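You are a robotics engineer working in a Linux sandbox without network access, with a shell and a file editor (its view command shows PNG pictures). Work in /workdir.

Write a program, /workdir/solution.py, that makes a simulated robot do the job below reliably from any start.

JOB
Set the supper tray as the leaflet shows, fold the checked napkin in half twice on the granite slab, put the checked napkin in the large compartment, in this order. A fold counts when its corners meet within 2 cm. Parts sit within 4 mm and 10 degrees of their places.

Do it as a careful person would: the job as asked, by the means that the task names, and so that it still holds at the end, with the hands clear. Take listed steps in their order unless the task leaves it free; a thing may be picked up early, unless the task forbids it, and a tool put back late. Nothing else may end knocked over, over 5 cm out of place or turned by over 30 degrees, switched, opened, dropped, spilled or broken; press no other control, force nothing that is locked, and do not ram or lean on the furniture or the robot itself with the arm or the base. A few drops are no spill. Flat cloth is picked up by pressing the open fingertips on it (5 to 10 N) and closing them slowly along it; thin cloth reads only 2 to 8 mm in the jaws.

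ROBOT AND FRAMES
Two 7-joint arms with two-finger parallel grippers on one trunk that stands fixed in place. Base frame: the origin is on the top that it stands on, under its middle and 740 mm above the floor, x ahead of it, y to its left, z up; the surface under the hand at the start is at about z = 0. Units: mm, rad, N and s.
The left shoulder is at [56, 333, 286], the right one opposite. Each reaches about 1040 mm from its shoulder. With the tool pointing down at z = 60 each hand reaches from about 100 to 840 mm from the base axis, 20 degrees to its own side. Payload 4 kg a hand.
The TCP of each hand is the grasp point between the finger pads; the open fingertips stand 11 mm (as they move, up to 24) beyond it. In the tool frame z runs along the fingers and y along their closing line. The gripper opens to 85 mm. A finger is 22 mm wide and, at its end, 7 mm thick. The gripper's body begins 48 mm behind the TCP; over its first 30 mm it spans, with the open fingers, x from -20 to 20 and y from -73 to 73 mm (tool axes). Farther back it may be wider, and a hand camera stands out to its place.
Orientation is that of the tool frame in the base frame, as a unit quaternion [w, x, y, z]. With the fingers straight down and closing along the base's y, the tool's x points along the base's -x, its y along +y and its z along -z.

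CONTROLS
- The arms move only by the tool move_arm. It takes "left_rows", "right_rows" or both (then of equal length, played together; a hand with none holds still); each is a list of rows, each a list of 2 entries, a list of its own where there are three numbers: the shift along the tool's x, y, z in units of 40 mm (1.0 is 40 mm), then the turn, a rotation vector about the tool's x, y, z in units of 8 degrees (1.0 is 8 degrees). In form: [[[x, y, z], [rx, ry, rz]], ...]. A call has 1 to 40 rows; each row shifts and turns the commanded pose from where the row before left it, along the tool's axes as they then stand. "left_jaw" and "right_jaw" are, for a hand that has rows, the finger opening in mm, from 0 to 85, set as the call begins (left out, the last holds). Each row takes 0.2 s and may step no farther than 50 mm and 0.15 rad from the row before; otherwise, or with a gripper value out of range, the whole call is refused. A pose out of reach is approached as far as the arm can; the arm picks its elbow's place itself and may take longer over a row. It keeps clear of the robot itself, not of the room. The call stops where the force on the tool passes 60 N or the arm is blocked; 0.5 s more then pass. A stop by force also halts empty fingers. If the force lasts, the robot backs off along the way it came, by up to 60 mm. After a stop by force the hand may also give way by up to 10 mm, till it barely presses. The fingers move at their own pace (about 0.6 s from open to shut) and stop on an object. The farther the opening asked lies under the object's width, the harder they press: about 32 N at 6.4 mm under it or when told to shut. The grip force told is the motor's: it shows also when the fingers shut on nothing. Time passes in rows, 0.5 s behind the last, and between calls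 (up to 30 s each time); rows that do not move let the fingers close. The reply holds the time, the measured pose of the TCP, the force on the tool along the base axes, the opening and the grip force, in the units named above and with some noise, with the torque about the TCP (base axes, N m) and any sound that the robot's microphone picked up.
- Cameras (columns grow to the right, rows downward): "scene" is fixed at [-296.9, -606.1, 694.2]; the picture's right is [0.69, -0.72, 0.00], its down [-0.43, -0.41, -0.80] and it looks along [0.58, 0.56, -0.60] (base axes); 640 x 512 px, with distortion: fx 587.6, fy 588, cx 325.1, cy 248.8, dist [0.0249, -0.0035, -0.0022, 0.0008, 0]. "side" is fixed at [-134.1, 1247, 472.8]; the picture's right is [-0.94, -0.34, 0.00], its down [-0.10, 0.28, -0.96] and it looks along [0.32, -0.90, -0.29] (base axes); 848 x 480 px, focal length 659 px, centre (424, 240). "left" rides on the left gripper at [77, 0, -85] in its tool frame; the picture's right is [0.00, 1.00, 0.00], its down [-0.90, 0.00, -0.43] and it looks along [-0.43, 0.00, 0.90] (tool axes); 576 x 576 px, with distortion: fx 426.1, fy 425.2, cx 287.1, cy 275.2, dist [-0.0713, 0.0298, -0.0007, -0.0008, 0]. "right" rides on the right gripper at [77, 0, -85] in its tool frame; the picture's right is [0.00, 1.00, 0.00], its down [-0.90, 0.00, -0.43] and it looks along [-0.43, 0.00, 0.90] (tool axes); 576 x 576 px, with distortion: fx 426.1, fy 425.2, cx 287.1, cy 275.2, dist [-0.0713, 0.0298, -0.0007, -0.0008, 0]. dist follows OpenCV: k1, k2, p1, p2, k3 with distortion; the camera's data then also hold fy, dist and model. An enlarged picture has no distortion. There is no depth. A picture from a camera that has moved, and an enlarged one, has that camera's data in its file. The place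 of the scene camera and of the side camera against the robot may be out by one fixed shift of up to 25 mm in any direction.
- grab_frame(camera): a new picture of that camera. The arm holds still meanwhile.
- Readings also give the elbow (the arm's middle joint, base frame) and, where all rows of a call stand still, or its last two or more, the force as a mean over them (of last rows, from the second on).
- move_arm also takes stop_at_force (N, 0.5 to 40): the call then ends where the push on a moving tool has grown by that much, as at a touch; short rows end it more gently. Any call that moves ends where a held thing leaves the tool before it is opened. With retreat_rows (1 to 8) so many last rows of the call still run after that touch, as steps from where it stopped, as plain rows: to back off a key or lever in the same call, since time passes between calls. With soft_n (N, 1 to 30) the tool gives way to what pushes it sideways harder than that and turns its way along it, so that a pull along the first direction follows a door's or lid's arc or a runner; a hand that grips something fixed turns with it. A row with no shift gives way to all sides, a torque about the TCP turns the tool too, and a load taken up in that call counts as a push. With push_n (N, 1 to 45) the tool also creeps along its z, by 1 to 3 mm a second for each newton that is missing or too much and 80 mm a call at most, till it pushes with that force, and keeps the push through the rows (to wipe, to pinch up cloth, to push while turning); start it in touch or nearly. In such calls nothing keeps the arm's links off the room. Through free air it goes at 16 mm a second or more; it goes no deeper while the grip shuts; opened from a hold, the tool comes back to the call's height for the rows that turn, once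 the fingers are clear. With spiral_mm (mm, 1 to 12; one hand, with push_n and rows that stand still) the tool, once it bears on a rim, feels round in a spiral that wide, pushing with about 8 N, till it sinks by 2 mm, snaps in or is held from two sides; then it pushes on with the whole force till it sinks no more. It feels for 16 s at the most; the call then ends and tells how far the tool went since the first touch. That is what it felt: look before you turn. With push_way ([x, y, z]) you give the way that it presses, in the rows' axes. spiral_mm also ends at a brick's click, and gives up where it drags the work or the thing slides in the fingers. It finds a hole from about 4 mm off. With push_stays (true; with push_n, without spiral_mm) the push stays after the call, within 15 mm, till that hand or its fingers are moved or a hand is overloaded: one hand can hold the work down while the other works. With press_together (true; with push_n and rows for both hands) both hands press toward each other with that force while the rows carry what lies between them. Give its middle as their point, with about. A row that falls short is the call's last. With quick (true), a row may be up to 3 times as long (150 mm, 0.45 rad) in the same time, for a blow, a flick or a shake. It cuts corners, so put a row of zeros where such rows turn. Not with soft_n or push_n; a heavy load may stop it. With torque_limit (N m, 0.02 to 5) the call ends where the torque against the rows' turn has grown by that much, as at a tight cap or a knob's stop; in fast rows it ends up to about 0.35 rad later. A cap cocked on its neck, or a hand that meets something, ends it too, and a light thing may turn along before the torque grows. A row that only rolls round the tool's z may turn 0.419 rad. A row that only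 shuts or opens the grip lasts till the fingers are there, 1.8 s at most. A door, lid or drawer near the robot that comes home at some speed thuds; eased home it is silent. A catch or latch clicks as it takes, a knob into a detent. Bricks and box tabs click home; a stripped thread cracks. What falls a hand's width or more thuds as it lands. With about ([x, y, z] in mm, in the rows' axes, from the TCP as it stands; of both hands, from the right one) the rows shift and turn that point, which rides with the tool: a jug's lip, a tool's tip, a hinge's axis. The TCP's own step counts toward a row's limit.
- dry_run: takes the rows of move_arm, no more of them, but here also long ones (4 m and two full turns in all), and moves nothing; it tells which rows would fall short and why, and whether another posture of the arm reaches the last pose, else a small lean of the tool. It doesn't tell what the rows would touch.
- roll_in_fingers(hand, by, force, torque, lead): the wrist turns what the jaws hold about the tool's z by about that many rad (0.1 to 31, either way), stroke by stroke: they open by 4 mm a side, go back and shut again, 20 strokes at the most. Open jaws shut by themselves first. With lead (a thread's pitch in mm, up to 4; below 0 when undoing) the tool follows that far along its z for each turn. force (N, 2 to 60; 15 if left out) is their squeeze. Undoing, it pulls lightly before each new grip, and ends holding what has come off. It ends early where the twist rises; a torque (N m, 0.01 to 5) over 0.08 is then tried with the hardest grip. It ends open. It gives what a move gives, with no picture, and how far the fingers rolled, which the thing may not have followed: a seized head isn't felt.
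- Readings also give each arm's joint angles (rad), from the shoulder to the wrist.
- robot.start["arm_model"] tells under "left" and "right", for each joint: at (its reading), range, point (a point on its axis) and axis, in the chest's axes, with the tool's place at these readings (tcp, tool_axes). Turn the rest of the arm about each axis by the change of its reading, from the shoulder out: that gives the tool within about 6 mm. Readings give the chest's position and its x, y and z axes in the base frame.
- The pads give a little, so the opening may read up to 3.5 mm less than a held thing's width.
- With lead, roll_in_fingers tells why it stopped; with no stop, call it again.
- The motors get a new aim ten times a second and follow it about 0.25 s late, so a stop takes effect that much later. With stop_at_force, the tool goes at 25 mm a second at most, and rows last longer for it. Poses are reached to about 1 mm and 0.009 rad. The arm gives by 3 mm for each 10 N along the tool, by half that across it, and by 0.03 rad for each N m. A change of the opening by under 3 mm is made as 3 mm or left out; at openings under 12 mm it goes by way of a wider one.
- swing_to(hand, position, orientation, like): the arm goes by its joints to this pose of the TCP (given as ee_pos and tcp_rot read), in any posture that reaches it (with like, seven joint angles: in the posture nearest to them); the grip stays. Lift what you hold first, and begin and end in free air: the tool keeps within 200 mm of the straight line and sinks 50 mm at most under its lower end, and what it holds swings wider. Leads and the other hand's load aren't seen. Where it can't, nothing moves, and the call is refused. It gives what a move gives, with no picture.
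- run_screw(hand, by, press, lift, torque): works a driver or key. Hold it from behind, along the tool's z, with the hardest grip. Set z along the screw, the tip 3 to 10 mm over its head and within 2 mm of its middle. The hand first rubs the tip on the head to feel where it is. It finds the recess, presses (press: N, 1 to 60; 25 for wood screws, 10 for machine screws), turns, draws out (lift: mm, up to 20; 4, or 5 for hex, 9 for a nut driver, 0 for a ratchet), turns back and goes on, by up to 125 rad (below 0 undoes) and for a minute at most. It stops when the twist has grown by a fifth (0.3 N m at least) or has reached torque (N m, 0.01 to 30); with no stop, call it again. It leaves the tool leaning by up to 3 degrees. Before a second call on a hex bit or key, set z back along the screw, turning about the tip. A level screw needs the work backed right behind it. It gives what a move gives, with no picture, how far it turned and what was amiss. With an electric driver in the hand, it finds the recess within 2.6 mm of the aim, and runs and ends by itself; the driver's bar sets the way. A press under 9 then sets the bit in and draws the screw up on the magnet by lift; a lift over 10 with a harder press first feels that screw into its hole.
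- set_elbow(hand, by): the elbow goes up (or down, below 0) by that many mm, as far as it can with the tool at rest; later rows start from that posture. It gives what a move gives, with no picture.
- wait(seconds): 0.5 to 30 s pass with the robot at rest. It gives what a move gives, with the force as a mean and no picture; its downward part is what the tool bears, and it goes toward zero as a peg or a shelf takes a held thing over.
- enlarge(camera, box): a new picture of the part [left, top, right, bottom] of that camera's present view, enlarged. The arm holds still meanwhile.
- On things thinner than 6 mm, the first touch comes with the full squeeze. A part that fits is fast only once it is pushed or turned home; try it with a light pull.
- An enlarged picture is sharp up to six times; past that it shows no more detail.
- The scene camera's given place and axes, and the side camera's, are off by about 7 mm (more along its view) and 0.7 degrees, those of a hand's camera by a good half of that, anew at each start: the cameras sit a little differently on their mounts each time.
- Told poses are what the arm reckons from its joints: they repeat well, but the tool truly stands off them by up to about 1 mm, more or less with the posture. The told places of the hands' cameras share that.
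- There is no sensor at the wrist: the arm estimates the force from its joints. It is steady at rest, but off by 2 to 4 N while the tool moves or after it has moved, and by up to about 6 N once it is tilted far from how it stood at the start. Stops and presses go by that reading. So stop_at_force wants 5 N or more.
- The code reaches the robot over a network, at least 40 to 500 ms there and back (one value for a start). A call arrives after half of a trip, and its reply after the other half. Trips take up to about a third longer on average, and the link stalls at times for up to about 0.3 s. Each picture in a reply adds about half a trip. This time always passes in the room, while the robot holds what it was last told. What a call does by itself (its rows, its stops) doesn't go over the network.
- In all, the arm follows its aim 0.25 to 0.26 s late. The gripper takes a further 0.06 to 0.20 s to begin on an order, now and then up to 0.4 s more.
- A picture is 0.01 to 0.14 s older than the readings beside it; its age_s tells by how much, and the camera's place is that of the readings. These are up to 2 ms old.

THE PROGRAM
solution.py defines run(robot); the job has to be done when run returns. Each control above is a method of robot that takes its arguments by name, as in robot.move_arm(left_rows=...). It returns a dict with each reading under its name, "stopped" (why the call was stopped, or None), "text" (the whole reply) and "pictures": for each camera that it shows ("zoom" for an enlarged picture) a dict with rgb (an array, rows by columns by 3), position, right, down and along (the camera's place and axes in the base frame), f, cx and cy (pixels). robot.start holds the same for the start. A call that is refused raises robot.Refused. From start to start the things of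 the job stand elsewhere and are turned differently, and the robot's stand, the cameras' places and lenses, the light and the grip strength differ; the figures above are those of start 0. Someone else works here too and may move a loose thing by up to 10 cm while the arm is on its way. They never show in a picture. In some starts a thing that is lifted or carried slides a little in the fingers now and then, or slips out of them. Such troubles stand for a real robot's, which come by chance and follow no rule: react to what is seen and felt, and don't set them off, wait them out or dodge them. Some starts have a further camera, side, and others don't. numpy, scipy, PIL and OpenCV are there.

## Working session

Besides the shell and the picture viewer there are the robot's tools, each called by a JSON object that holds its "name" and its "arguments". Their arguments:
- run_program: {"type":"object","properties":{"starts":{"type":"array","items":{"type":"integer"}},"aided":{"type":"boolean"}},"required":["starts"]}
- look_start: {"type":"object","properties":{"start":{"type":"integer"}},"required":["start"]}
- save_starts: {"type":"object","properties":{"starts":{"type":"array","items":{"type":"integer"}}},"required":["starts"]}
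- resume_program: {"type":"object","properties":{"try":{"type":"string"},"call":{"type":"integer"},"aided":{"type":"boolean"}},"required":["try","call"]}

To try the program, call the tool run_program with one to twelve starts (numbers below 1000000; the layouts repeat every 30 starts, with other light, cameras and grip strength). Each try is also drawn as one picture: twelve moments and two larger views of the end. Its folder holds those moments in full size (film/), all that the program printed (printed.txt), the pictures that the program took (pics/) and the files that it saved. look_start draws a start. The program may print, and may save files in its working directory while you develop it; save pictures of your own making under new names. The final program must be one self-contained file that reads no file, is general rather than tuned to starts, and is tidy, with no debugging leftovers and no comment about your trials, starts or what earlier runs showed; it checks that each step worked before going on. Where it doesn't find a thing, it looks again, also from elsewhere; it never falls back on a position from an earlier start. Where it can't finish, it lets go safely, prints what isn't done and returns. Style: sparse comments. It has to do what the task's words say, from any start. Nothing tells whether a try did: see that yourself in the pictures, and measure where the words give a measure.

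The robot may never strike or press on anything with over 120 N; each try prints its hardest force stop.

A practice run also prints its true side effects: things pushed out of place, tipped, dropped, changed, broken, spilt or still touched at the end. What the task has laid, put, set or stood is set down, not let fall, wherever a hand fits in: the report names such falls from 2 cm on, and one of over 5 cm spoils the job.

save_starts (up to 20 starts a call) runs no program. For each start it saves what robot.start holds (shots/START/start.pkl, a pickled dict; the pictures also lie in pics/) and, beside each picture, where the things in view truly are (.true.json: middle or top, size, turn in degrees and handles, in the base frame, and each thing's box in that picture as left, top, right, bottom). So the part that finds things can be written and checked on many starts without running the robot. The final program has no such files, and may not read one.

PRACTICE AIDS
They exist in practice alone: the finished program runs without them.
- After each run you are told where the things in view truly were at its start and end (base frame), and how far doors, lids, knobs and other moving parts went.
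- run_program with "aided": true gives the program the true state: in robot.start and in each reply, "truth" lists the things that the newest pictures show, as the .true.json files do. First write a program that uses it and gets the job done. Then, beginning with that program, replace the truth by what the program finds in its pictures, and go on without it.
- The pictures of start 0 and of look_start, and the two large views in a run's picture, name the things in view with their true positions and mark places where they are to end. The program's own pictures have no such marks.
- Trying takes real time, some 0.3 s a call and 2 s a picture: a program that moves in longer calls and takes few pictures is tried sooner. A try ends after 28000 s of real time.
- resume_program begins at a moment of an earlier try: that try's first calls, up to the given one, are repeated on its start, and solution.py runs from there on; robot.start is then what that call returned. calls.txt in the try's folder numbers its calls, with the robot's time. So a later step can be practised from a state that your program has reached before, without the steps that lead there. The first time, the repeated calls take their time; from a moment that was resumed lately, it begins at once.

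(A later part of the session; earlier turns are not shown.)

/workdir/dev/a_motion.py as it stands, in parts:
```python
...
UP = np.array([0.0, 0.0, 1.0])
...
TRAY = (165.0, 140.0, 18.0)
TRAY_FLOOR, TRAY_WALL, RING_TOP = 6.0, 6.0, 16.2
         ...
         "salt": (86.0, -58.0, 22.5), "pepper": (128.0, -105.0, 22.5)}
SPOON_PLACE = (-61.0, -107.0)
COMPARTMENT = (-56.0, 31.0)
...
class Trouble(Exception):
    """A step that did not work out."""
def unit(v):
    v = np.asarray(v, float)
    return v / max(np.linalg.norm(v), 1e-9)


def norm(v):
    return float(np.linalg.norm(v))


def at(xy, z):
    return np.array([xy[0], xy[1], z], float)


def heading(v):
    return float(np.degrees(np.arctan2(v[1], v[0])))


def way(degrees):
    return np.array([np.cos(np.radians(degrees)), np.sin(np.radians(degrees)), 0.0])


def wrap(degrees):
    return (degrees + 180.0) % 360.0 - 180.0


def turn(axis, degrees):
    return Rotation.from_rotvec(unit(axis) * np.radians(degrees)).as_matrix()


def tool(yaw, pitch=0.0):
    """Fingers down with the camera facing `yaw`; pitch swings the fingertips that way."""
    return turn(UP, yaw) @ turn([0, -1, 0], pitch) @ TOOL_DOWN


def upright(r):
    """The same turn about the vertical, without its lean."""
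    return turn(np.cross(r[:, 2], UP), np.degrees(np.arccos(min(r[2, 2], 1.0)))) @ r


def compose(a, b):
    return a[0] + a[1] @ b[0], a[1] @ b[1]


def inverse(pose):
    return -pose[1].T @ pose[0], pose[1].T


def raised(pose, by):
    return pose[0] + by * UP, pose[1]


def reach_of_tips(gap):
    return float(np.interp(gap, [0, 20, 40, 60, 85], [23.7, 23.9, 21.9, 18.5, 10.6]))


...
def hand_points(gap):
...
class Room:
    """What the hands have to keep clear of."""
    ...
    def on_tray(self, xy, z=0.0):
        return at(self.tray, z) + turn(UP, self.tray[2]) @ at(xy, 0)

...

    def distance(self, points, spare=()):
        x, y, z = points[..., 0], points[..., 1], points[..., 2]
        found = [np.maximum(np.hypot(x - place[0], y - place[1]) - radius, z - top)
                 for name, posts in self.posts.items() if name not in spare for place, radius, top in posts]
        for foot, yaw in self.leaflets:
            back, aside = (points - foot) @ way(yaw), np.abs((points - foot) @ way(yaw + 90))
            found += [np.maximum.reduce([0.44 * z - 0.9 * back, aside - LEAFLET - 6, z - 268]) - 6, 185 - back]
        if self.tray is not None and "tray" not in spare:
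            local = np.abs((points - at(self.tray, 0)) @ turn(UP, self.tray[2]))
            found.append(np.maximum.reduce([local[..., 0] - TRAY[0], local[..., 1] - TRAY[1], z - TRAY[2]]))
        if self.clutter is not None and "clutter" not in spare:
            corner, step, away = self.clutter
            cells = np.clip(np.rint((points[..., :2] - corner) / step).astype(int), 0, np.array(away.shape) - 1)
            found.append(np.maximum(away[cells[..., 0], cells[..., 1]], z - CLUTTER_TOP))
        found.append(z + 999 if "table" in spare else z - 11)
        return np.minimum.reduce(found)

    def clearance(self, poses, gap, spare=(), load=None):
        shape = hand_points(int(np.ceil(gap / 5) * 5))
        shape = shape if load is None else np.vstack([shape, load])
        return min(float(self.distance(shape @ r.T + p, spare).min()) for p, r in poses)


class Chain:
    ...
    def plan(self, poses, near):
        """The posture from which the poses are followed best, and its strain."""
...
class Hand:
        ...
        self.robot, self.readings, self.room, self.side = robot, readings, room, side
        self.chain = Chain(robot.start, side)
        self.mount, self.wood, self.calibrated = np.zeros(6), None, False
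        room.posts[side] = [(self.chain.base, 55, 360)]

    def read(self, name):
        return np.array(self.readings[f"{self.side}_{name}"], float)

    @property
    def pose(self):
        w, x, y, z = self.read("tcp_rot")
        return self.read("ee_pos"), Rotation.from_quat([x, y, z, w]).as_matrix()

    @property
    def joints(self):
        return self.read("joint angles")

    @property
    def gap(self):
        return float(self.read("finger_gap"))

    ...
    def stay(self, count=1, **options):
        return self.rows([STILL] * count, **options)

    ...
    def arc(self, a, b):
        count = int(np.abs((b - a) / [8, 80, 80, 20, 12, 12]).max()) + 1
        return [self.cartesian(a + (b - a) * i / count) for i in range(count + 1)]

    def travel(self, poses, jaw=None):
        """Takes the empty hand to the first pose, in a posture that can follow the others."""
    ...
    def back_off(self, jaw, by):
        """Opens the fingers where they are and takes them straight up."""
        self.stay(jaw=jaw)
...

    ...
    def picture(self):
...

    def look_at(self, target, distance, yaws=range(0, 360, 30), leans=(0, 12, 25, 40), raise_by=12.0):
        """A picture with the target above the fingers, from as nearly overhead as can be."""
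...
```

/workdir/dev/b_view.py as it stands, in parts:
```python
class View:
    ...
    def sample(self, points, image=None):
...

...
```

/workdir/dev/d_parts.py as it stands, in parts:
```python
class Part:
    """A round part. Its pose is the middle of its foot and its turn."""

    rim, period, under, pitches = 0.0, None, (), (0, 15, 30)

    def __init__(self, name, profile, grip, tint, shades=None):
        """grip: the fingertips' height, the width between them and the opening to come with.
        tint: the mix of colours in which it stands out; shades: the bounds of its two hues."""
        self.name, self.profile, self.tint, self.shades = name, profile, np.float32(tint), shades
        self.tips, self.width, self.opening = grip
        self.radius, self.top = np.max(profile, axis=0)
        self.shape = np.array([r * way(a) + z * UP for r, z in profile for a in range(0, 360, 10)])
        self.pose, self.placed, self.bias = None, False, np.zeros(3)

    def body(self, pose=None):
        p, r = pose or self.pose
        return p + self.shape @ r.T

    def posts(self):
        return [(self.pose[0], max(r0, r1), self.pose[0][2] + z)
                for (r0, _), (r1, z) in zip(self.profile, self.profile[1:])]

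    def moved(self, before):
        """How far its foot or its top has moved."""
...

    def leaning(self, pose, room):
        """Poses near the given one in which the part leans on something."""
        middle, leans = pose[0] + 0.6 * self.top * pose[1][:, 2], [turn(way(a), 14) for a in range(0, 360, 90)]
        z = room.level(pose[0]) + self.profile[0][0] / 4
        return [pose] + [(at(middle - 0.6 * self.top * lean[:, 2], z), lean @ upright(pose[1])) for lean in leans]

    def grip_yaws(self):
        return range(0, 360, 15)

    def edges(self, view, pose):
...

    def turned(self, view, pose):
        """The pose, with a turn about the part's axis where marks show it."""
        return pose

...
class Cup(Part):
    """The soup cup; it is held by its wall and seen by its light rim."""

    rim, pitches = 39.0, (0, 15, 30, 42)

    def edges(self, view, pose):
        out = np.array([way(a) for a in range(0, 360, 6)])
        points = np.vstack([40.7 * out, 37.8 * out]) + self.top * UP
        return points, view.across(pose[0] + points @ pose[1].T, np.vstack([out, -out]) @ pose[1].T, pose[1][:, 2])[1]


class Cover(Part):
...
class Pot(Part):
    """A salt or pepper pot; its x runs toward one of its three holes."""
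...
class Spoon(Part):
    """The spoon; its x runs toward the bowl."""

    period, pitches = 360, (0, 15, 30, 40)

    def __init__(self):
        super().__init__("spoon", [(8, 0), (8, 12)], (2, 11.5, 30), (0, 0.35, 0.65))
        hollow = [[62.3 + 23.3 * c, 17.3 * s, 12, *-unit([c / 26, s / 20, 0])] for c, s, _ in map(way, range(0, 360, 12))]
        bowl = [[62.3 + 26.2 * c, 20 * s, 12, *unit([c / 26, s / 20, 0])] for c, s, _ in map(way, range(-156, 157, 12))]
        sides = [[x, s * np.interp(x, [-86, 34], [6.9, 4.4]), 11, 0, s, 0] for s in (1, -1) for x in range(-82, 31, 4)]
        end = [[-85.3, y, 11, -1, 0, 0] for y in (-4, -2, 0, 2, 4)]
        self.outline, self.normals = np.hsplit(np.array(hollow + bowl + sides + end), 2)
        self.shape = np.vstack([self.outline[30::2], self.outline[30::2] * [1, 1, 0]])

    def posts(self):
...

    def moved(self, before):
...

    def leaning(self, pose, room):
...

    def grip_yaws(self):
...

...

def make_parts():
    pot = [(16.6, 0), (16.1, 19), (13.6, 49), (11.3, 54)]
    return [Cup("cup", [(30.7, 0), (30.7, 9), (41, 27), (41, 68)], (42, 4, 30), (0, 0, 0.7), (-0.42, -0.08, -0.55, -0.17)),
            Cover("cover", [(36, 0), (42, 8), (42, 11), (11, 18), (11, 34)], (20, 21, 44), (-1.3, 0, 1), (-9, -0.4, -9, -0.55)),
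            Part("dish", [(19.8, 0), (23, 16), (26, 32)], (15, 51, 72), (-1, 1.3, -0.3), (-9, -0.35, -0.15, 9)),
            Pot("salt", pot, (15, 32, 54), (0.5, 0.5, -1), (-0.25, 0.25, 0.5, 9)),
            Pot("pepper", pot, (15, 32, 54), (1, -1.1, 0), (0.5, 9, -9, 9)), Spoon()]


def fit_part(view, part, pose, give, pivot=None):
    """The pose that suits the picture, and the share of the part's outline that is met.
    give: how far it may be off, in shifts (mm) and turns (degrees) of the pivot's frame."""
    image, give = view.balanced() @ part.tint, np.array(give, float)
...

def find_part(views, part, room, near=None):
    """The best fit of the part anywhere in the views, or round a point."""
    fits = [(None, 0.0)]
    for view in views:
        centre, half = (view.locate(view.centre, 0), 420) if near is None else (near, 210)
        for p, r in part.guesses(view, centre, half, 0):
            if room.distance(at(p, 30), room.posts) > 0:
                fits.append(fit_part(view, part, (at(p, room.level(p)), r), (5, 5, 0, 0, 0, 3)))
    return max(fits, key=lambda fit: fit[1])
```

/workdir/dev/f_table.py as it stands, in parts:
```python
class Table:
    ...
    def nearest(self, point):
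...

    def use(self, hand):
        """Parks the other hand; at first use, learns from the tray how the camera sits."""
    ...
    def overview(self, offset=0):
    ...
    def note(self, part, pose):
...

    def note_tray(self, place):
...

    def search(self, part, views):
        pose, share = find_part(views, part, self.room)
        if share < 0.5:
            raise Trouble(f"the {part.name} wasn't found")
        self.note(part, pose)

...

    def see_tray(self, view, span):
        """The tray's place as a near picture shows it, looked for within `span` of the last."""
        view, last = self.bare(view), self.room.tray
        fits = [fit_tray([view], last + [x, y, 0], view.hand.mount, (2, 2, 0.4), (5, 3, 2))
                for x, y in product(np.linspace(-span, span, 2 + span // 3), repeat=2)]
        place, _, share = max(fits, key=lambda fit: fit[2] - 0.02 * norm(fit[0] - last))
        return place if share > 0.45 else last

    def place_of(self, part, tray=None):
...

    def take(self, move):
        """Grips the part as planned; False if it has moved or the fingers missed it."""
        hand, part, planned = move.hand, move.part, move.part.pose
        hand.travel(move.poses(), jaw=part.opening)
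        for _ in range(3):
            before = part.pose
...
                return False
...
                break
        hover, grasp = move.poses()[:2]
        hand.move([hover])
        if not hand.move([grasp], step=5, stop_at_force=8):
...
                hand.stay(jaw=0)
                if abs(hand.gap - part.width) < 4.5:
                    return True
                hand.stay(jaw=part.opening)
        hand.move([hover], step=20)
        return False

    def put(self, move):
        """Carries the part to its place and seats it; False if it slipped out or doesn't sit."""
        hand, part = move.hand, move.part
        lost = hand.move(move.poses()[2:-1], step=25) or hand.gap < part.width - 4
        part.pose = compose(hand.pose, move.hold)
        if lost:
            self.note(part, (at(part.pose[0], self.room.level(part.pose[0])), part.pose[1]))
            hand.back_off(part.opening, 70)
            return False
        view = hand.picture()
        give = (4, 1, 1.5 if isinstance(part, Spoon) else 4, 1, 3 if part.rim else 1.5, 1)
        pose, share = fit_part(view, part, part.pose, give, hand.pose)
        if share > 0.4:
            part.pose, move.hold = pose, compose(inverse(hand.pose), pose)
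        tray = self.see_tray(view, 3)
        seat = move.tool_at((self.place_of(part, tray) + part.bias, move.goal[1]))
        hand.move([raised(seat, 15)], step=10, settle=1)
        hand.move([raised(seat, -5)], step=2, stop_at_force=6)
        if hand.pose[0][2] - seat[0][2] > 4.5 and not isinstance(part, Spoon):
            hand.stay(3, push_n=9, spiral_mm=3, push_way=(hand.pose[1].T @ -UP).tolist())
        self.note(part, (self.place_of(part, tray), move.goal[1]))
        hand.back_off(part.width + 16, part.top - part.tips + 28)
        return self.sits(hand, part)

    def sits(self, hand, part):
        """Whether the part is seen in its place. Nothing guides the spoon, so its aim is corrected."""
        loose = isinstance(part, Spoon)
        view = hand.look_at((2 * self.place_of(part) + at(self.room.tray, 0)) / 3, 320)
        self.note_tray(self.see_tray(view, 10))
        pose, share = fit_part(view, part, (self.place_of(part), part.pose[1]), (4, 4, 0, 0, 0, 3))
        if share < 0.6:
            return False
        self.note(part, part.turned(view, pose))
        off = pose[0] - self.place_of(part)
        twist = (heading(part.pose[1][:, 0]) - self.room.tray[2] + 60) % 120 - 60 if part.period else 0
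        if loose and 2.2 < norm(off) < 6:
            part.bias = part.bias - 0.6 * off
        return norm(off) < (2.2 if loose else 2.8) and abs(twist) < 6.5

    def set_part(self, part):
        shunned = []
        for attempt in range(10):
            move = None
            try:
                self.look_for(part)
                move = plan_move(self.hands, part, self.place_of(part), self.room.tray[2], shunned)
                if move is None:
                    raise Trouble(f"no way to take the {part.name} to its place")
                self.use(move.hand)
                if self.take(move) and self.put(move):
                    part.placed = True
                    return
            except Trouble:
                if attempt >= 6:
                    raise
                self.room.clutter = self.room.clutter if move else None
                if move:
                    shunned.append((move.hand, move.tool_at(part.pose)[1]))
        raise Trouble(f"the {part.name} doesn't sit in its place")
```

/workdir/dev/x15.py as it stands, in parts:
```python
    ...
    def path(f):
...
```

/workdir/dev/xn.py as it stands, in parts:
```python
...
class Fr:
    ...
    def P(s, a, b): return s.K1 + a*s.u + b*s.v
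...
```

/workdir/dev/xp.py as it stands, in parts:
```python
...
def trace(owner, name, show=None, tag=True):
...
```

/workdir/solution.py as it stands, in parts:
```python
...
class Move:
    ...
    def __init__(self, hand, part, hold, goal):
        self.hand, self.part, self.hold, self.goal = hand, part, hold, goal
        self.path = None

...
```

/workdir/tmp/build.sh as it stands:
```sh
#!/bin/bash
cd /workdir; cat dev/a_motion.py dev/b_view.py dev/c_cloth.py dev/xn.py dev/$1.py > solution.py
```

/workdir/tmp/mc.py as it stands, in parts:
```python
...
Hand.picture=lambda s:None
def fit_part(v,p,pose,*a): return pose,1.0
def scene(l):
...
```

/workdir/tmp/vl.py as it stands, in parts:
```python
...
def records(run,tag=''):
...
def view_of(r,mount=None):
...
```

View /workdir/tmp/m1.png

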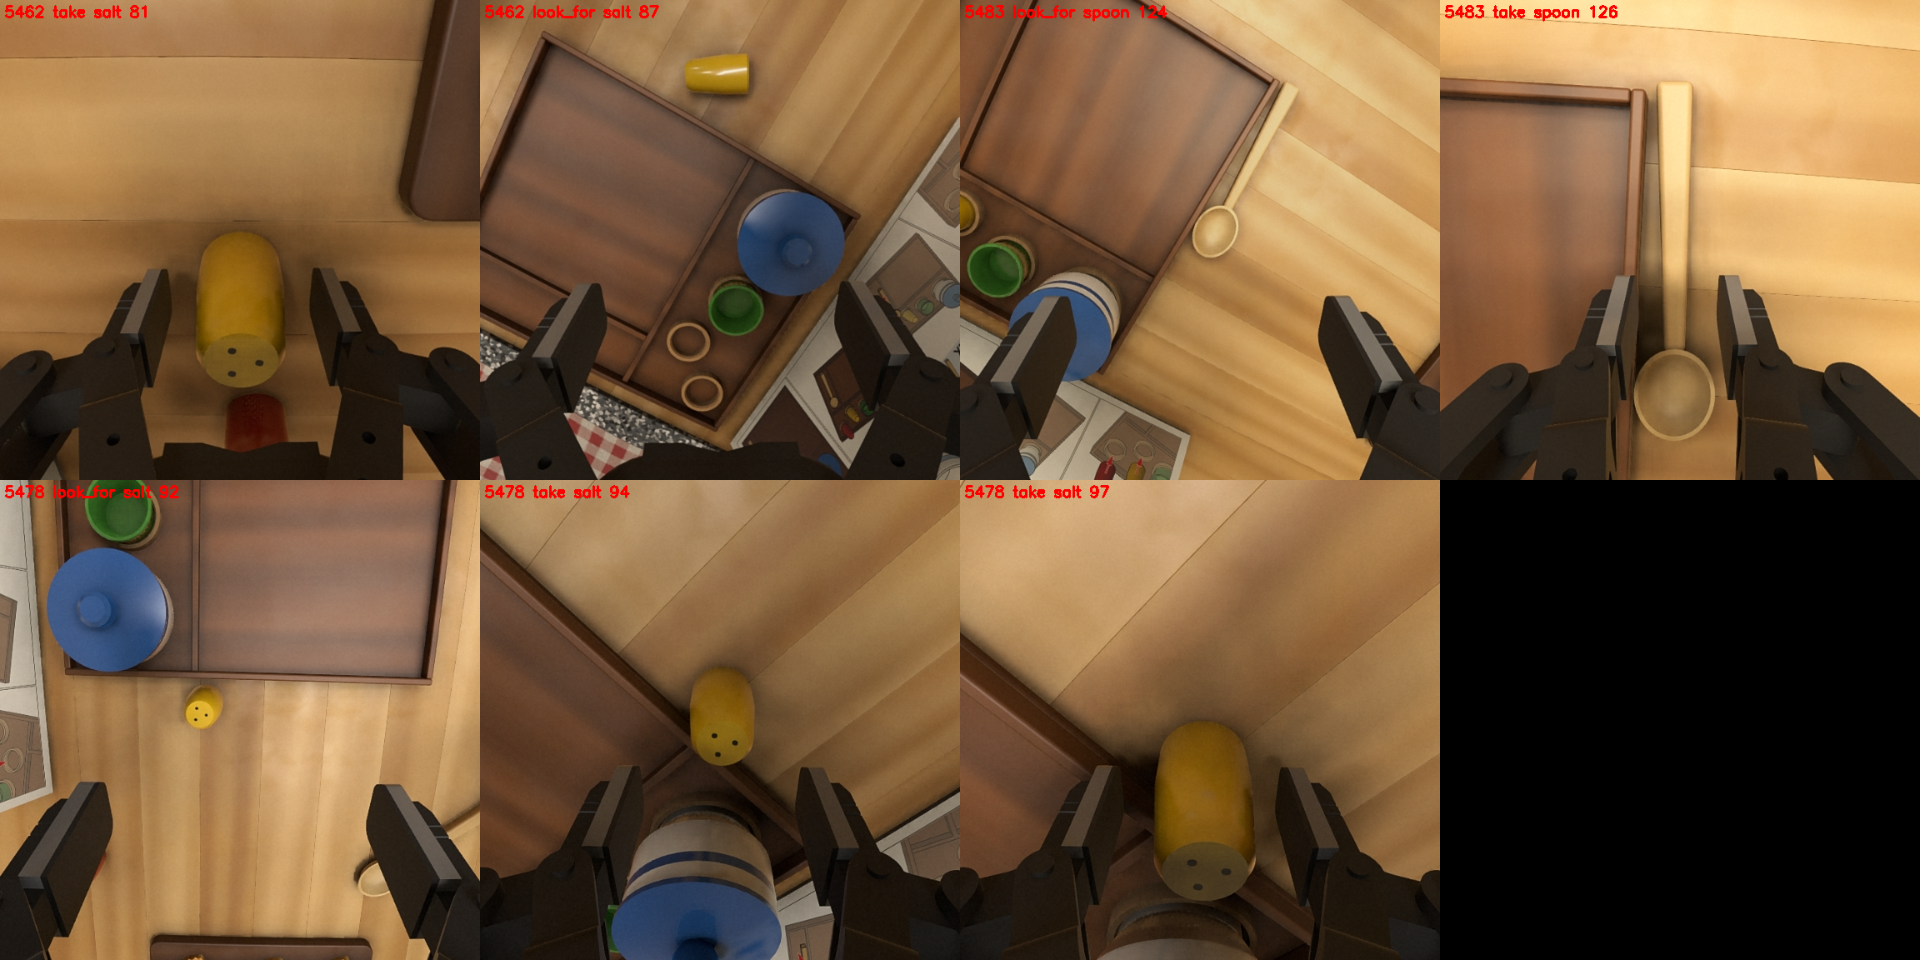

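```bash
cd /workdir; python - <<'EOF'
def rep(a,b):
    global s
    assert s.count(a)==1,(a,s.count(a)); s=s.replace(a,b)
s=open('dev/a_motion.py').read()
rep('''SPOON_PLACE =''','''WALLS = [(162, 0, 3, 140), (-162, 0, 3, 140), (0, 137, 165, 3), (0, -137, 165, 3),
         (48.5, 0, 2.5, 140), (-58, -76.5, 106, 2.5)]  # middles and half sizes
SPOON_PLACE =''')
rep('''    def distance(self, points, spare=()):''','''    def over_tray(self, points):
        """The distance to the tray's walls."""
        local = (points - at(self.tray, 0)) @ turn(UP, self.tray[2])
        aside = np.min([np.maximum(np.abs(local[..., 0] - x) - a, np.abs(local[..., 1] - y) - b)
                        for x, y, a, b in WALLS], axis=0)
        return np.maximum(aside, local[..., 2] - TRAY[2])

    def distance(self, points, spare=()):''')
open('dev/a_motion.py','w').write(s)

s=open('dev/d_parts.py').read()
rep("rim, period, under, pitches = 0.0, None, (), (0, 15, 30)","period, under, pitches, offsets = None, (), (0, 15, 30), (0,)")
rep("rim, pitches = 39.0, (0, 15, 30, 42)","pitches, offsets = (0, 15, 30, 42), (39, -39)")
rep('''    def body(self, pose=None):''','''    @property
    def lies(self):
        return self.pose[1][2, 2] < 0.5

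    def body(self, pose=None):''')
rep('''    def posts(self):
        return [(self.pose[0], max(r0''','''    def posts(self):
        if self.lies:
            return [(self.body().mean(axis=0), 0.6 * self.top, self.pose[0][2] + self.radius)]
        return [(self.pose[0], max(r0''')
rep('''        return range(0, 360, 15)
''','''        return heading(self.pose[1][:, 2]) + np.array([0, 180]) if self.lies else range(0, 360, 15)
''')
rep('''    def turned(self, view, pose):
        top =''','''    def leaning(self, pose, room):
        middle, z = pose[0] + self.top / 2 * pose[1][:, 2], room.level(pose[0]) + self.radius + 1
        lying = [turn(way(a), 94) for a in range(0, 360, 30)]
        return super().leaning(pose, room) + [(at(middle - self.top / 2 * r[:, 2], z), r) for r in lying]

    def turned(self, view, pose):
        if pose[1][2, 2] < 0.9:
            return pose
        top =''')
rep("period, pitches = 360, (0, 15, 30, 40)","period, pitches, offsets = 360, (0, 15, 30, 40), (0,)")
rep('''                fits.append(fit_part(view, part, (at(p, room.level(p)), r), (5, 5, 0, 0, 0, 3)))
    return max(fits, key=lambda fit: fit[1])''','''                fits.append(fit_part(view, part, (at(p, room.level(p)), r), (5, 5, 0, 0, 0, 3)))
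                if fallen and fits[-1][1] < 0.8:
                    fits.append(fit_leaning(view, part, (at(p, room.level(p)), r), room))
    return max(fits, key=lambda fit: fit[1])''')
rep('''def find_part(views, part, room, near=None):''','''def fit_leaning(view, part, pose, room):
    """The best fit of a part that doesn't stand straight, rated a little lower."""
    fits = [fit_part(view, part, guess, (4, 4, 3, 7, 7, 8) if guess[1][2, 2] > 0.5 else (5, 5, 0, 0, 0, 10))
            for guess in part.leaning(pose, room)]
    pose, share = max(fits, key=lambda fit: fit[1])
    return pose, share - 0.15


def find_part(views, part, room, near=None, fallen=False):''')
open('dev/d_parts.py','w').write(s)
EOF
cat > dev/e_setting.py <<'EOF'


class Move:
    """A way to bring a part somewhere: the hand, the part's pose in the tool frame, the opening, and its path."""

    LEVELS = np.array([34.0, 50.0, 76.0, 92.0, 120.0, 170.0])

    def __init__(self, hand, part, hold, opening, goal):
        self.hand, self.part, self.hold, self.opening, self.goal = hand, part, hold, opening, goal
        self.path = None

    def tool_at(self, pose):
        return compose(pose, inverse(self.hold))

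    def poses(self):
        start = self.tool_at(self.part.pose)
        hover = raised(start, self.part.top - self.part.tips + 28)
        return [hover, start] + [self.tool_at(pose) for pose in self.path + [self.goal]]

    def route(self, spin, via):
        """The lowest free path by way of a point, with the wrist turning by `spin`, and its cost."""
        a, (b, turned), room = self.part.pose[0], self.goal, self.hand.room
        legs = np.cumsum([0, norm((via - a)[:2]), norm((b - via)[:2])]) + [0, 1, 2]
        run = np.linspace(0, legs[2], int((legs[2] + abs(spin)) / 20) + 2)
        feet = np.stack([np.interp(run, legs, [a[i], via[i], b[i]]) for i in (0, 1)] + [0 * run], axis=1)
        yaws = np.unwrap([heading(p - self.hand.chain.base) for p in feet], period=360) + spin * run / legs[2]
        flat = [(p, turn(UP, yaw) @ turned) for p, yaw in zip(feet, yaws - yaws[-1])]
        shape = np.vstack([(hand_points(int(self.part.width)) - self.hold[0]) @ self.hold[1], self.part.shape])
        points = np.array([shape @ r.T + p for p, r in flat])
        clear = np.array([room.distance(points + z * UP, (self.part.name,)).min(axis=1) for z in self.LEVELS])
        first, last = np.searchsorted(self.LEVELS, [a[2] + 22, b[2] + 22])
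        need = np.minimum.reduce([max(clear[first, 0] - 2, 1) + run / 6, max(clear[last, -1] - 2, 1) + run[::-1] / 6,
                                  np.full(len(run), 13)])
        free = clear >= need
        free[:first, 0] = free[:last, -1] = False
        if not free.any(axis=0).all():
            return np.inf, None
        heights = ndimage.maximum_filter1d(self.LEVELS[np.argmax(free, axis=0)], 3)
        return (heights - 29).mean() * legs[2], [raised(pose, z) for pose, z in zip(flat, heights)]

    def find_path(self, spin):
        a, b = self.part.pose[0], self.goal[0]
        vias = [(a + b) / 2 + k * unit(np.cross(UP, b - a)) for k in (0, 70, -70, 150, -150)]
        vias += [b + 130 * way(k) for k in (120, 160, 200)] + [a + 90 * way(k) for k in (0, 180, 270)]
        routes = sorted((self.route(spin, via) for via in vias), key=lambda route: route[0])
        for _, self.path in routes[:4]:
            if self.path and self.hand.chain.plan(self.poses(), self.hand.joints)[1] < 0.9:
                return True
        return False


def grips(hand, part):
    """The free ways for a hand to take a part: cost, the part's pose in the tool frame, and the opening."""
    found, level = [], (np.zeros(3), upright(part.pose[1]))
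    pitches = sorted({sign * p for p in ((30, 38, 85) if part.lies else part.pitches) for sign in (1, -1)})
    for yaw, pitch, (ahead, aside, opening) in product(part.grip_yaws(), pitches, part.spots):
        r = tool(yaw, pitch)
        pad = ahead * level[1][:, 0] + aside * r[:, 1] + (part.tips - 10 * r[2, 2] + 11 * abs(r[2, 0])) * UP
        hold = compose(inverse((pad - (reach_of_tips(part.width) - 10) * r[:, 2], r)), level)
        cost = stance(hand, part, compose(part.pose, inverse(hold)), opening)
        if cost < np.inf:
            found.append((cost + abs(pitch) / 50 + abs(ahead) / 15, hold, opening))
    return found


def stance(hand, part, pose, gap):
    """The cost of having the fingers at a part in this pose."""
    room, stretch = hand.room, hand.chain.stretch(pose)
    points = hand_points(int(gap)) @ pose[1].T + pose[0]
    if stretch >= 1 or points[:, 2].min() < room.level(pose[0]) - 1:
        return np.inf
    walls = room.over_tray(points).min()
    others = room.clearance([pose, raised(pose, 30)], gap, (part.name, "table", "tray", *part.under))
    if others < 3 or walls < 0.3:
        return np.inf
    return 0.6 * stretch + max(0.0, 1 - others / 22) + max(0.0, 1 - walls / 4)


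def plan_move(hands, part, goal, period, shunned):
    """The easiest way to bring the part into a pose, or into one turned from it by whole periods."""
    options = []
    for hand in hands:
        sweep = heading(goal[0] - hand.chain.base) - heading(part.pose[0] - hand.chain.base)
        twist = goal[1] @ (part.pose[1] if goal[1][2, 2] < 0.5 else upright(part.pose[1])).T
        first = (heading(twist[:, 0]) - sweep) % period
        spins = [spin for spin in np.arange(first - 360, 360, period) if abs(spin) < max(190, 130 + period / 3)]
        for cost, hold, opening in grips(hand, part):
            cost += 0.4 * (hand is not hands[0])
            cost += sum(np.trace(part.pose[1] @ hold[1].T @ r.T) > 2.2 for h, r in shunned if h is hand)
            options += [(cost + abs(spin) / 400, False, spin,
                         Move(hand, part, hold, opening, (goal[0], turn(UP, spin - first) @ goal[1]))) for spin in spins]

    tried = 0
    while options and tried < 25:
        cost, judged, spin, move = options.pop(int(np.argmin([o[0] for o in options])))
        hand, ends = move.hand, (move.tool_at(part.pose), move.tool_at(move.goal))
        if not judged:
            cost += stance(hand, part, ends[1], part.width + 16)
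            if cost < np.inf:
                options.append((cost, True, spin, move))
            continue
        a, b = map(hand.polar, ends)
        b[3] = a[3] + spin + wrap(b[3] - a[3] - spin)
        if hand.chain.plan(hand.arc(a, b), hand.joints)[1] < 0.95:
            if move.find_path(spin):
                return move
            tried += 1
    return None
EOF
python - <<'EOF'
def rep(a,b):
    global s
    assert s.count(a)==1,(a,s.count(a)); s=s.replace(a,b)
s=open('/workdir/dev/d_parts.py').read()
rep("period, under, pitches, offsets = None, (), (0, 15, 30), (0,)","period, under, pitches = None, (), (0, 15, 30)")
rep("pitches, offsets = (0, 15, 30, 42), (39, -39)","pitches = (0, 15, 30, 42)")
rep("period, pitches, offsets = 360, (0, 15, 30, 40), (0,)","period, pitches = 360, (0, 15, 30, 40)")
rep('''def __init__(self, name, profile, grip, tint, shades=None):
        """grip: the fingertips' height, the width between them and the opening to come with.
''','''def __init__(self, name, profile, grip, spots, tint, shades=None):
        """grip: the fingertips' height and the width between them.
        spots: how far ahead of and beside its middle it may be taken, and the opening to come with.
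''')
rep("self.tips, self.width, self.opening = grip","(self.tips, self.width), self.spots = grip, spots")
rep('''super().__init__("spoon", [(8, 0), (8, 12)], (2, 11.5, 30), (0, 0.35, 0.65))''','''spots = [(0, 0, 30), (22, 0, 22), (22, 2, 17), (22, -2, 17)]
        super().__init__("spoon", [(8, 0), (8, 12)], (2, 11.5), spots, (0, 0.35, 0.65))''')
a=s.index('def make_parts'); b=s.index('def fit_part')
s=s[:a]+'''def make_parts():
    pot = [(16.6, 0), (16.1, 19), (13.6, 49), (11.3, 54)], (15, 32), [(0, 0, 54)]
    return [Cup("cup", [(30.7, 0), (30.7, 9), (41, 27), (41, 68)], (42, 4), [(0, 39, 30), (0, -39, 30)],
                (0, 0, 0.7), (-0.42, -0.08, -0.55, -0.17)),
            Cover("cover", [(36, 0), (42, 8), (42, 11), (11, 18), (11, 34)], (20, 21), [(0, 0, 44)],
                  (-1.3, 0, 1), (-9, -0.4, -9, -0.55)),
            Part("dish", [(19.8, 0), (23, 16), (26, 32)], (15, 51), [(0, 0, 72)], (-1, 1.3, -0.3), (-9, -0.35, -0.15, 9)),
            Pot("salt", *pot, (0.5, 0.5, -1), (-0.25, 0.25, 0.5, 9)),
            Pot("pepper", *pot, (1, -1.1, 0), (0.5, 9, -9, 9)), Spoon()]


'''+s[b:]
open('/workdir/dev/d_parts.py','w').write(s)

s=open('/workdir/dev/f_table.py').read()
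a=s.index('    def search('); b=s.index('    def see_tray(')
s=s[:a]+'''    def search(self, part, views, fallen=False):
        pose, share = find_part(views, part, self.room, None, fallen)
        if share < 0.5:
            raise Trouble(f"the {part.name} wasn't found")
        self.note(part, pose)

    def notice(self, view, part, sought=True):
        """Brings the part's pose up to date; False if the picture doesn't show it."""
        if not sought and view.sample(part.body()[None], view.free).mean() < 0.9:
            return False
        fits = [fit_part(view, part, part.pose, (4, 4, 0, 0, 0, 3))]
        if fits[0][1] < 0.8:
            fits.append(find_part([view], part, self.room, part.pose[0], sought))
            fits.append(fit_leaning(view, part, fits[0][0], self.room) if sought else (None, 0.0))
        pose, share = max(fits, key=lambda fit: fit[1])
        if share < (0.55 if sought else 0.7):
            return False
        self.note(part, part.turned(view, pose))
        return True

    def look_for(self, part):
        """Looks at the part from above, and farther round if it has gone."""
        for distance in (330, 480, None, 330):
            if distance is None:
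                self.search(part, self.overview(12), fallen=True)
                continue
            near = norm(part.pose[0] - self.hands[0].chain.base) < 700
            hand = self.hands[0] if near else self.nearest(part.pose[0])[0]
            self.use(hand)
            view = hand.look_at(part.pose[0], distance)
            for other in self.parts:
                if other is not part and not other.placed:
                    self.notice(view, other, sought=False)
            if self.notice(view, part):
                return
        raise Trouble(f"the {part.name} wasn't found")

'''+s[b:]
a=s.index('    def take('); b=s.index('    def sits(')
s=s[:a]+'''    def plan(self, part, shunned):
        """A move to the part's place or else, to take it anew from there, into the large compartment."""
        move = plan_move(self.hands, part, (self.place_of(part), turn(UP, self.room.tray[2])), part.period or 30, shunned)
        if move is None:
            middle = self.room.on_tray(COMPARTMENT, TRAY_FLOOR + part.lies * (part.radius + 1))
            toward = heading(self.nearest(middle)[0].chain.base - middle) - heading(part.pose[1][:, 2])
            turned = turn(UP, toward) @ part.pose[1] if part.lies else upright(part.pose[1])
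            move = plan_move(self.hands, part, (middle, turned), 360 if part.lies else 30, shunned)
        return move

    def take(self, move):
        """Grips the part as planned; False if it has moved or the fingers missed it."""
        hand, part, planned = move.hand, move.part, move.part.pose
        hand.travel(move.poses(), jaw=move.opening)
        for _ in range(3):
            before = part.pose
            if not self.notice(hand.picture(), part) or part.moved(planned) > 9:
                return False
            if part.moved(before) < 2.5:
                break
        hover, grasp = move.poses()[:2]
        hand.move([hover])
        if not hand.move([grasp], step=5, stop_at_force=8):
            pose, share = fit_part(hand.picture(), part, part.pose, (4, 4, 0, 0, 0, 2))
            if share > 0.4 and norm(pose[0] - part.pose[0]) < 5:
                hand.stay(jaw=0)
                if abs(hand.gap - part.width) < 4.5:
                    return True
                hand.stay(jaw=move.opening)
        hand.move([hover], step=20)
        return False

    def put(self, move):
        """Carries the part to its goal and sets it down; False if it slipped out."""
        hand, part = move.hand, move.part
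        stop = hand.move(move.poses()[2:-1], step=20)
        part.pose = compose(hand.pose, move.hold)
        if hand.gap < part.width - 4.5:
            self.note(part, (at(part.pose[0], self.room.level(part.pose[0])), upright(part.pose[1])))
            hand.back_off(move.opening, 70)
            self.note_tray(self.see_tray(hand.look_at(at(self.room.tray, 12), 400), 14))
            return False
        goal = at(part.pose[0], move.goal[0][2] if part.lies else self.room.level(part.pose[0])), part.pose[1]
        if not stop:
            view = hand.picture()
            give = (4, 1.5, 1.5 if isinstance(part, Spoon) else 4, 1, 3 if isinstance(part, Cup) else 1.5, 1)
            pose, share = fit_part(view, part, part.pose, give, hand.pose)
            if share > 0.4:
                part.pose, move.hold = pose, compose(inverse(hand.pose), pose)
            shift = self.place_of(part, self.see_tray(view, 3)) - self.place_of(part)
            goal = move.goal[0] + shift + part.bias, move.goal[1]
        seat = move.tool_at(goal)
        if not stop:
            hand.move([raised(seat, 15)], step=10, settle=1)
        hand.move([raised(seat, -5)], step=2, stop_at_force=6)
        if hand.pose[0][2] - seat[0][2] > 4.5 and not stop and not isinstance(part, Spoon):
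            hand.stay(3, push_n=8, spiral_mm=3, push_way=(hand.pose[1].T @ -UP).tolist())
        self.note(part, goal)
        hand.back_off(part.width + 16, part.top - part.tips + 28)
        return norm(goal[0] - self.place_of(part)) < 15

'''+s[b:]
a=s.index('    def set_part(')
s=s[:a]+'''    def set_part(self, part):
        shunned, why = [], f"the {part.name} doesn't sit in its place"
        for _ in range(10):
            move = None
            try:
                self.look_for(part)
                move = self.plan(part, shunned)
                if move is None:
                    self.room.clutter = None
                    raise Trouble(f"no way to take the {part.name} to its place")
                self.use(move.hand)
                shunned.append((move.hand, move.tool_at(part.pose)[1]))
                if self.take(move):
                    shunned.pop()
                    part.placed = self.put(move) and self.sits(move.hand, part)
                elif part.moved(move.start) > 20:
                    shunned.pop()
            except Trouble as trouble:
                why = trouble
            if part.placed:
                return
        raise Trouble(why)
'''
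rep("hand, part, planned = move.hand, move.part, move.part.pose","hand, part = move.hand, move.part")
rep("part.moved(planned) > 9","part.moved(move.start) > 9")
rep("            move = None\n            try:","            try:")
open('/workdir/dev/f_table.py','w').write(s)
s=open('/workdir/dev/e_setting.py').read()
rep("self.path = None","self.start, self.path = part.pose, None")
open('/workdir/dev/e_setting.py','w').write(s)
EOF
cat > tmp/t30.py <<'EOF'
exec(open('/workdir/tmp/vl.py').read())
room=Room(); room.tray=np.array([355,193,0.]); P={p.name:p for p in make_parts()}; part=P['salt']
for r in records('028_start5462'):
    if 86<=r['call']<=110:
        v=view_of(r); t=time.time(); pose,share=find_part([v],part,room,np.array([374,315,0]) if r['tag']!='overview' else None,True)
        if pose: print(r['tag'],r['call'],pose[0]+27*pose[1][:,2],pose[1][:,2],'%.2f %.1fs'%(share,time.time()-t))
EOF
python tmp/t30.py
cat > tmp/mc2.py <<'EOF'
__name__='x'; exec(open('/workdir/tmp/mc.py').read())
for seed in range(int(sys.argv[1]),int(sys.argv[2])):
    l=seed%30; rng=np.random.default_rng(seed); r,T,th=scene(l); room=T.room
    T.see_tray=lambda v,s:room.tray; T.sits=lambda *a:True; T.notice=lambda *a,**k:True
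    k=3+seed%3
    for p in T.parts[:k]: T.note(p,(T.place_of(p),np.eye(3))); p.placed=True
    part=T.parts[k]; r.width=part.width
    while True:
        p=room.on_tray((rng.uniform(-160,160),rng.uniform(-140,400))); p[2]=room.level(p)
        if k<5: pose=(p+17.6*UP,turn(way(rng.uniform(0,360)),94))
        else: pose=(room.on_tray((rng.uniform(-90,0),140+14.6+rng.uniform(0,4))),turn(UP,-1+(5 if seed%2 else 175)))
        B=part.body(pose)
        if room.distance(B,(part.name,'table','tray')).min()>3 and (k==5 or room.over_tray(B).min()>0): break
    T.note(part,pose); t=time.time(); moves=[]; f=T.put; T.put=lambda m:(moves.append((m.hand.side,m.opening,round(m.hold[1][2,2],2))),f(m))[1]
    try: T.set_part(part); res='ok'
    except Trouble as e: res='FAIL %s'%e
    print(seed,part.name,pose[0]-at(room.tray,0),round(heading(pose[1][:,2])),res,moves,'%.1f %.0fs'%(r.worst,time.time()-t),flush=True)
EOF
(python tmp/mc2.py 0 18 & python tmp/mc.py 0 6; wait) 2>&1 | sort -s -k2,2
```

```text
look_for salt 87 [337.2 373.5  15.7] [-0.9 -0.5 -0.1] 0.70 0.5s
look_for salt 89 [337.2 373.2  15.7] [-0.9 -0.5 -0.1] 0.80 0.5s
overview 93 [338.  372.6  15.7] [-0.9 -0.5 -0.1] 0.83 0.5s
overview 97 [335.3 719.6  27. ] [0. 0. 1.] 0.60 1.5s
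look_for salt 108 [337.8 374.5  15.7] [-0.8 -0.5 -0.1] 0.82 1.8s
look_for salt 110 [338.  374.2  15.7] [-0.8 -0.5 -0.1] 0.82 1.8s
0 cup 4 0.9 3s | cover 4 0.3 2s | dish 4 0.1 2s | salt 4 0.1 3s | pepper 4 0.4 3s | spoon 4 0.7 2s 693 8
1 cup 4 0.9 5s | cover 4 0.6 2s | dish 4 0.5 2s | salt 4 0.2 3s | pepper 4 0.5 2s | spoon 4 0.8 2s 825 5
2 cup 4 1.1 2s | cover 4 0.7 2s | dish 4 1.2 2s | salt 4 0.5 3s | pepper 4 0.3 3s | spoon 4 0.7 2s 732 7
3 cup 4 0.8 5s | cover 4 0.2 2s | dish 4 0.5 2s | salt 4 0.3 3s | pepper 4 0.4 3s | spoon 4 0.4 2s 785 3
4 cup 4 0.5 4s | cover 4 0.0 2s | dish 4 0.5 9s | salt 4 0.1 2s | pepper 4 0.1 6s | spoon 4 0.3 2s 729 2
5 cup 4 0.3 4s | cover 4 0.1 2s | dish 4 1.3 3s | salt 4 0.2 5s | pepper 4 0.5 2s | spoon 4 0.1 2s 1045 5
1 pepper [ 10.3 373.1  17.6] -38 FAIL no way to take the pepper to its place [] 0.9 1s
4 pepper [-130.8  190.3   17.6] 46 FAIL the pepper doesn't sit in its place [('left', 54, np.float64(-0.09)), ('left', 54, np.float64(-0.09)), ('left', 54, np.float64(-0.09)), ('left', 54, np.float64(-0.09)), ('left', 54, np.float64(-0.09)), ('left', 54, np.float64(-0.09)), ('left', 54, np.float64(-0.09)), ('left', 54, np.float64(-0.09)), ('left', 54, np.float64(-0.09)), ('left', 54, np.float64(-0.09))] 0.5 9s
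7 pepper [ 46.  343.7  17.6] -171 FAIL no way to take the pepper to its place [] 0.6 1s
10 pepper [ 66.  313.4  17.6] 63 ok [('left', 54, np.float64(-0.79))] 1.3 2s
13 pepper [122.3 319.8  17.6] -158 FAIL no way to take the pepper to its place [] 1.2 1s
16 pepper [-45.2 196.4  17.6] -82 FAIL no way to take the pepper to its place [] 0.6 1s
0 salt [ 38.5 253.3  17.6] 106 ok [('left', 54, np.float64(-0.87))] 0.9 2s
3 salt [-132.8   -9.8   23.6] -162 FAIL no way to take the salt to its place [] 0.7 1s
6 salt [-33.3 393.9  17.6] 138 ok [('right', 54, np.float64(-0.79))] 0.8 3s
9 salt [ 93.1 245.1  17.6] -120 FAIL no way to take the salt to its place [] 0.5 1s
12 salt [-73.2 372.6  17.6] -22 ok [('right', 54, np.float64(-0.79))] 0.4 3s
15 salt [ 66.9 299.4  17.6] 34 FAIL no way to take the salt to its place [] 0.7 1s
2 spoon [-14.  155.2   0. ] 0 ok [('left', 17, np.float64(-1.0))] 1.1 2s
5 spoon [-40.9 156.5   0. ] 0 ok [('right', 17, np.float64(-1.0))] 0.5 1s
8 spoon [-58.6 158.8   0. ] 0 FAIL no way to take the spoon to its place [] 1.0 1s
11 spoon [-33.2 155.3   0. ] 0 ok [('left', 17, np.float64(-1.0))] 1.3 1s
14 spoon [-24.  158.5   0. ] 0 ok [('right', 17, np.float64(-1.0))] 0.5 2s
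17 spoon [-37.1 156.7   0. ] 0 ok [('left', 17, np.float64(-1.0))] 0.6 1s
```

```bash
cd /workdir; python - <<'EOF'
def rep(a,b):
    global s
    assert s.count(a)==1,(a,s.count(a)); s=s.replace(a,b)
s=open('/workdir/dev/f_table.py').read()
a=s.index('    def plan('); b=s.index('    def take(')
s=s[:a]+'''    def plan(self, part, shunned):
        """A move to the part's place or else, to take it anew from there, into the large compartment."""
        middle = self.room.on_tray(COMPARTMENT, TRAY_FLOOR)
        goals = [((self.place_of(part), turn(UP, self.room.tray[2])), part.period or 30), ((middle, np.eye(3)), 30)]
        if part.lies:
            toward = heading(self.nearest(middle)[0].chain.base - middle) - heading(part.pose[1][:, 2])
            goals += [((middle + (part.radius + 1) * UP, turn(UP, toward + aside) @ part.pose[1]), 360)
                      for aside in (0, 40, -40)]
        return next(filter(None, (plan_move(self.hands, part, *goal, shunned) for goal in goals)), None)

'''+s[b:]
open('/workdir/dev/f_table.py','w').write(s)
EOF
cat >> tmp/mc2.py <<'EOF'
    if 'FAIL' in res and len(sys.argv)>3:
        for h in T.hands:
            G=grips(h,part); print('   ',h.side,[(round(c,2),round(H[1][2,2],2),round(h.chain.plan([compose(part.pose,inverse(H))],h.joints)[1],2)) for c,H,o in G])
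EOF
python tmp/mc2.py 0 18 d | sed 's/np.float64//g' | cut -c1-250
```

```text
0 salt [ 38.5 253.3  17.6] 106 ok [('left', 54, (-0.87))] 0.9 2s
1 pepper [ 10.3 373.1  17.6] -38 ok [('left', 54, (-0.09)), ('left', 54, (-0.87)), ('right', 54, (-0.97))] 0.9 4s
2 spoon [-14.  155.2   0. ] 0 ok [('left', 17, (-1.0))] 1.1 2s
3 salt [-132.8   -9.8   23.6] -162 FAIL no way to take the salt to its place [] 0.7 1s
    right []
    left []
4 pepper [-130.8  190.3   17.6] 46 FAIL the pepper doesn't sit in its place [('left', 54, (-0.09)), ('left', 54, (-0.09)), ('left', 54, (-0.09)), ('left', 54, (-0.09)), ('left', 54, (-0.09)), ('left', 54, (-0.09)), ('left', 54, (-0.09)), ('left', 54,
    right []
    left [(1.7, (-0.09), 0.0), (1.7, (-0.09), 0.0)]
5 spoon [-40.9 156.5   0. ] 0 ok [('right', 17, (-1.0))] 0.5 1s
6 salt [-33.3 393.9  17.6] 138 ok [('right', 54, (-0.79))] 0.8 3s
7 pepper [ 46.  343.7  17.6] -171 FAIL no way to take the pepper to its place [] 0.6 1s
    left [(1.7, (-0.09), 0.0), (1.7, (-0.09), 0.0)]
    right []
8 spoon [-58.6 158.8   0. ] 0 FAIL no way to take the spoon to its place [] 1.0 1s
    left []
    right []
9 salt [ 93.1 245.1  17.6] -120 FAIL the salt doesn't sit in its place [('left', 54, (-0.09)), ('left', 54, (-0.87)), ('left', 54, (-0.87)), ('left', 54, (-0.87)), ('left', 54, (-0.87)), ('left', 54, (-0.87)), ('left', 54, (-0.87)), ('left', 54, (-0.
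    right []
    left [(0.6, (-0.87), 0.22), (0.76, (-0.79), 0.11), (2.23, (-0.09), 0.36), (2.23, (-0.09), 0.62)]
10 pepper [ 66.  313.4  17.6] 63 ok [('left', 54, (-0.79))] 1.3 2s
11 spoon [-33.2 155.3   0. ] 0 ok [('left', 17, (-1.0))] 1.3 1s
12 salt [-73.2 372.6  17.6] -22 ok [('right', 54, (-0.79))] 0.4 3s
13 pepper [122.3 319.8  17.6] -158 FAIL the pepper doesn't sit in its place [('left', 54, (-0.09)), ('right', 54, (-0.09)), ('right', 54, (-0.09)), ('right', 54, (-0.09)), ('right', 54, (-0.09)), ('right', 54, (-0.09)), ('right', 54, (-0.09)), ('righ
    left []
    right [(1.7, (-0.09), 0.0), (1.7, (-0.09), 0.0)]
14 spoon [-24.  158.5   0. ] 0 ok [('right', 17, (-1.0))] 0.5 2s
15 salt [ 66.9 299.4  17.6] 34 FAIL no way to take the salt to its place [] 0.7 4s
    left [(1.7, (-0.09), 0.13), (1.7, (-0.09), 0.0)]
    right []
16 pepper [-45.2 196.4  17.6] -82 ok [('left', 54, (-0.09)), ('left', 54, (-0.87)), ('right', 54, (-0.97))] 0.7 4s
17 spoon [-37.1 156.7   0. ] 0 ok [('left', 17, (-1.0))] 0.6 1s
```

```bash
cd /workdir; python - <<'EOF'
def rep(a,b):
    global s
    assert s.count(a)==1,(a,s.count(a)); s=s.replace(a,b)
s=open('/workdir/dev/f_table.py').read()
a=s.index('    def plan('); b=s.index('    def take(')
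s=s[:a]+'''    def goals(self, part):
        """The part's place, then ways to put it into the large compartment and take it anew from there."""
        yield (self.place_of(part), turn(UP, self.room.tray[2])), part.period or 30
        middle, trial = self.room.on_tray(COMPARTMENT, TRAY_FLOOR), copy(part)
        yield (middle, np.eye(3)), 30
        for yaw in range(0, 360 * part.lies, 30):
            trial.pose = middle + (part.radius + 1) * UP, turn(UP, yaw) @ part.pose[1]
            if plan_move(self.hands, trial, (middle, np.eye(3)), 30, ()):
                yield trial.pose, 360

'''+s[b:]
rep("move = self.plan(part, shunned)","move = next(filter(None, (plan_move(self.hands, part, *goal, shunned) for goal in self.goals(part))), None)")
open('/workdir/dev/f_table.py','w').write(s)
EOF
sed -i 's/moves.append((m.hand.side,m.opening,round(m.hold\[1\]\[2,2\],2)))/moves.append((m.hand.side,int(m.hold[1][2,2]*100),m.goal[0].round().tolist()))/' tmp/mc2.py
(python tmp/mc2.py 0 15 d & python tmp/mc2.py 15 30 d; wait) | sed 's/np.float64//g' | grep -v "ok \[\|^ *\(left\|right\) \[\]" | cut -c1-250
```

```text
3 salt [-132.8   -9.8   23.6] -162 FAIL no way to take the salt to its place [] 0.7 39s
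24 salt [-52.9  79.7  23.6] 117 FAIL no way to take the salt to its place [] 0.5 20s
8 spoon [-58.6 158.8   0. ] 0 FAIL no way to take the spoon to its place [] 1.0 2s
```

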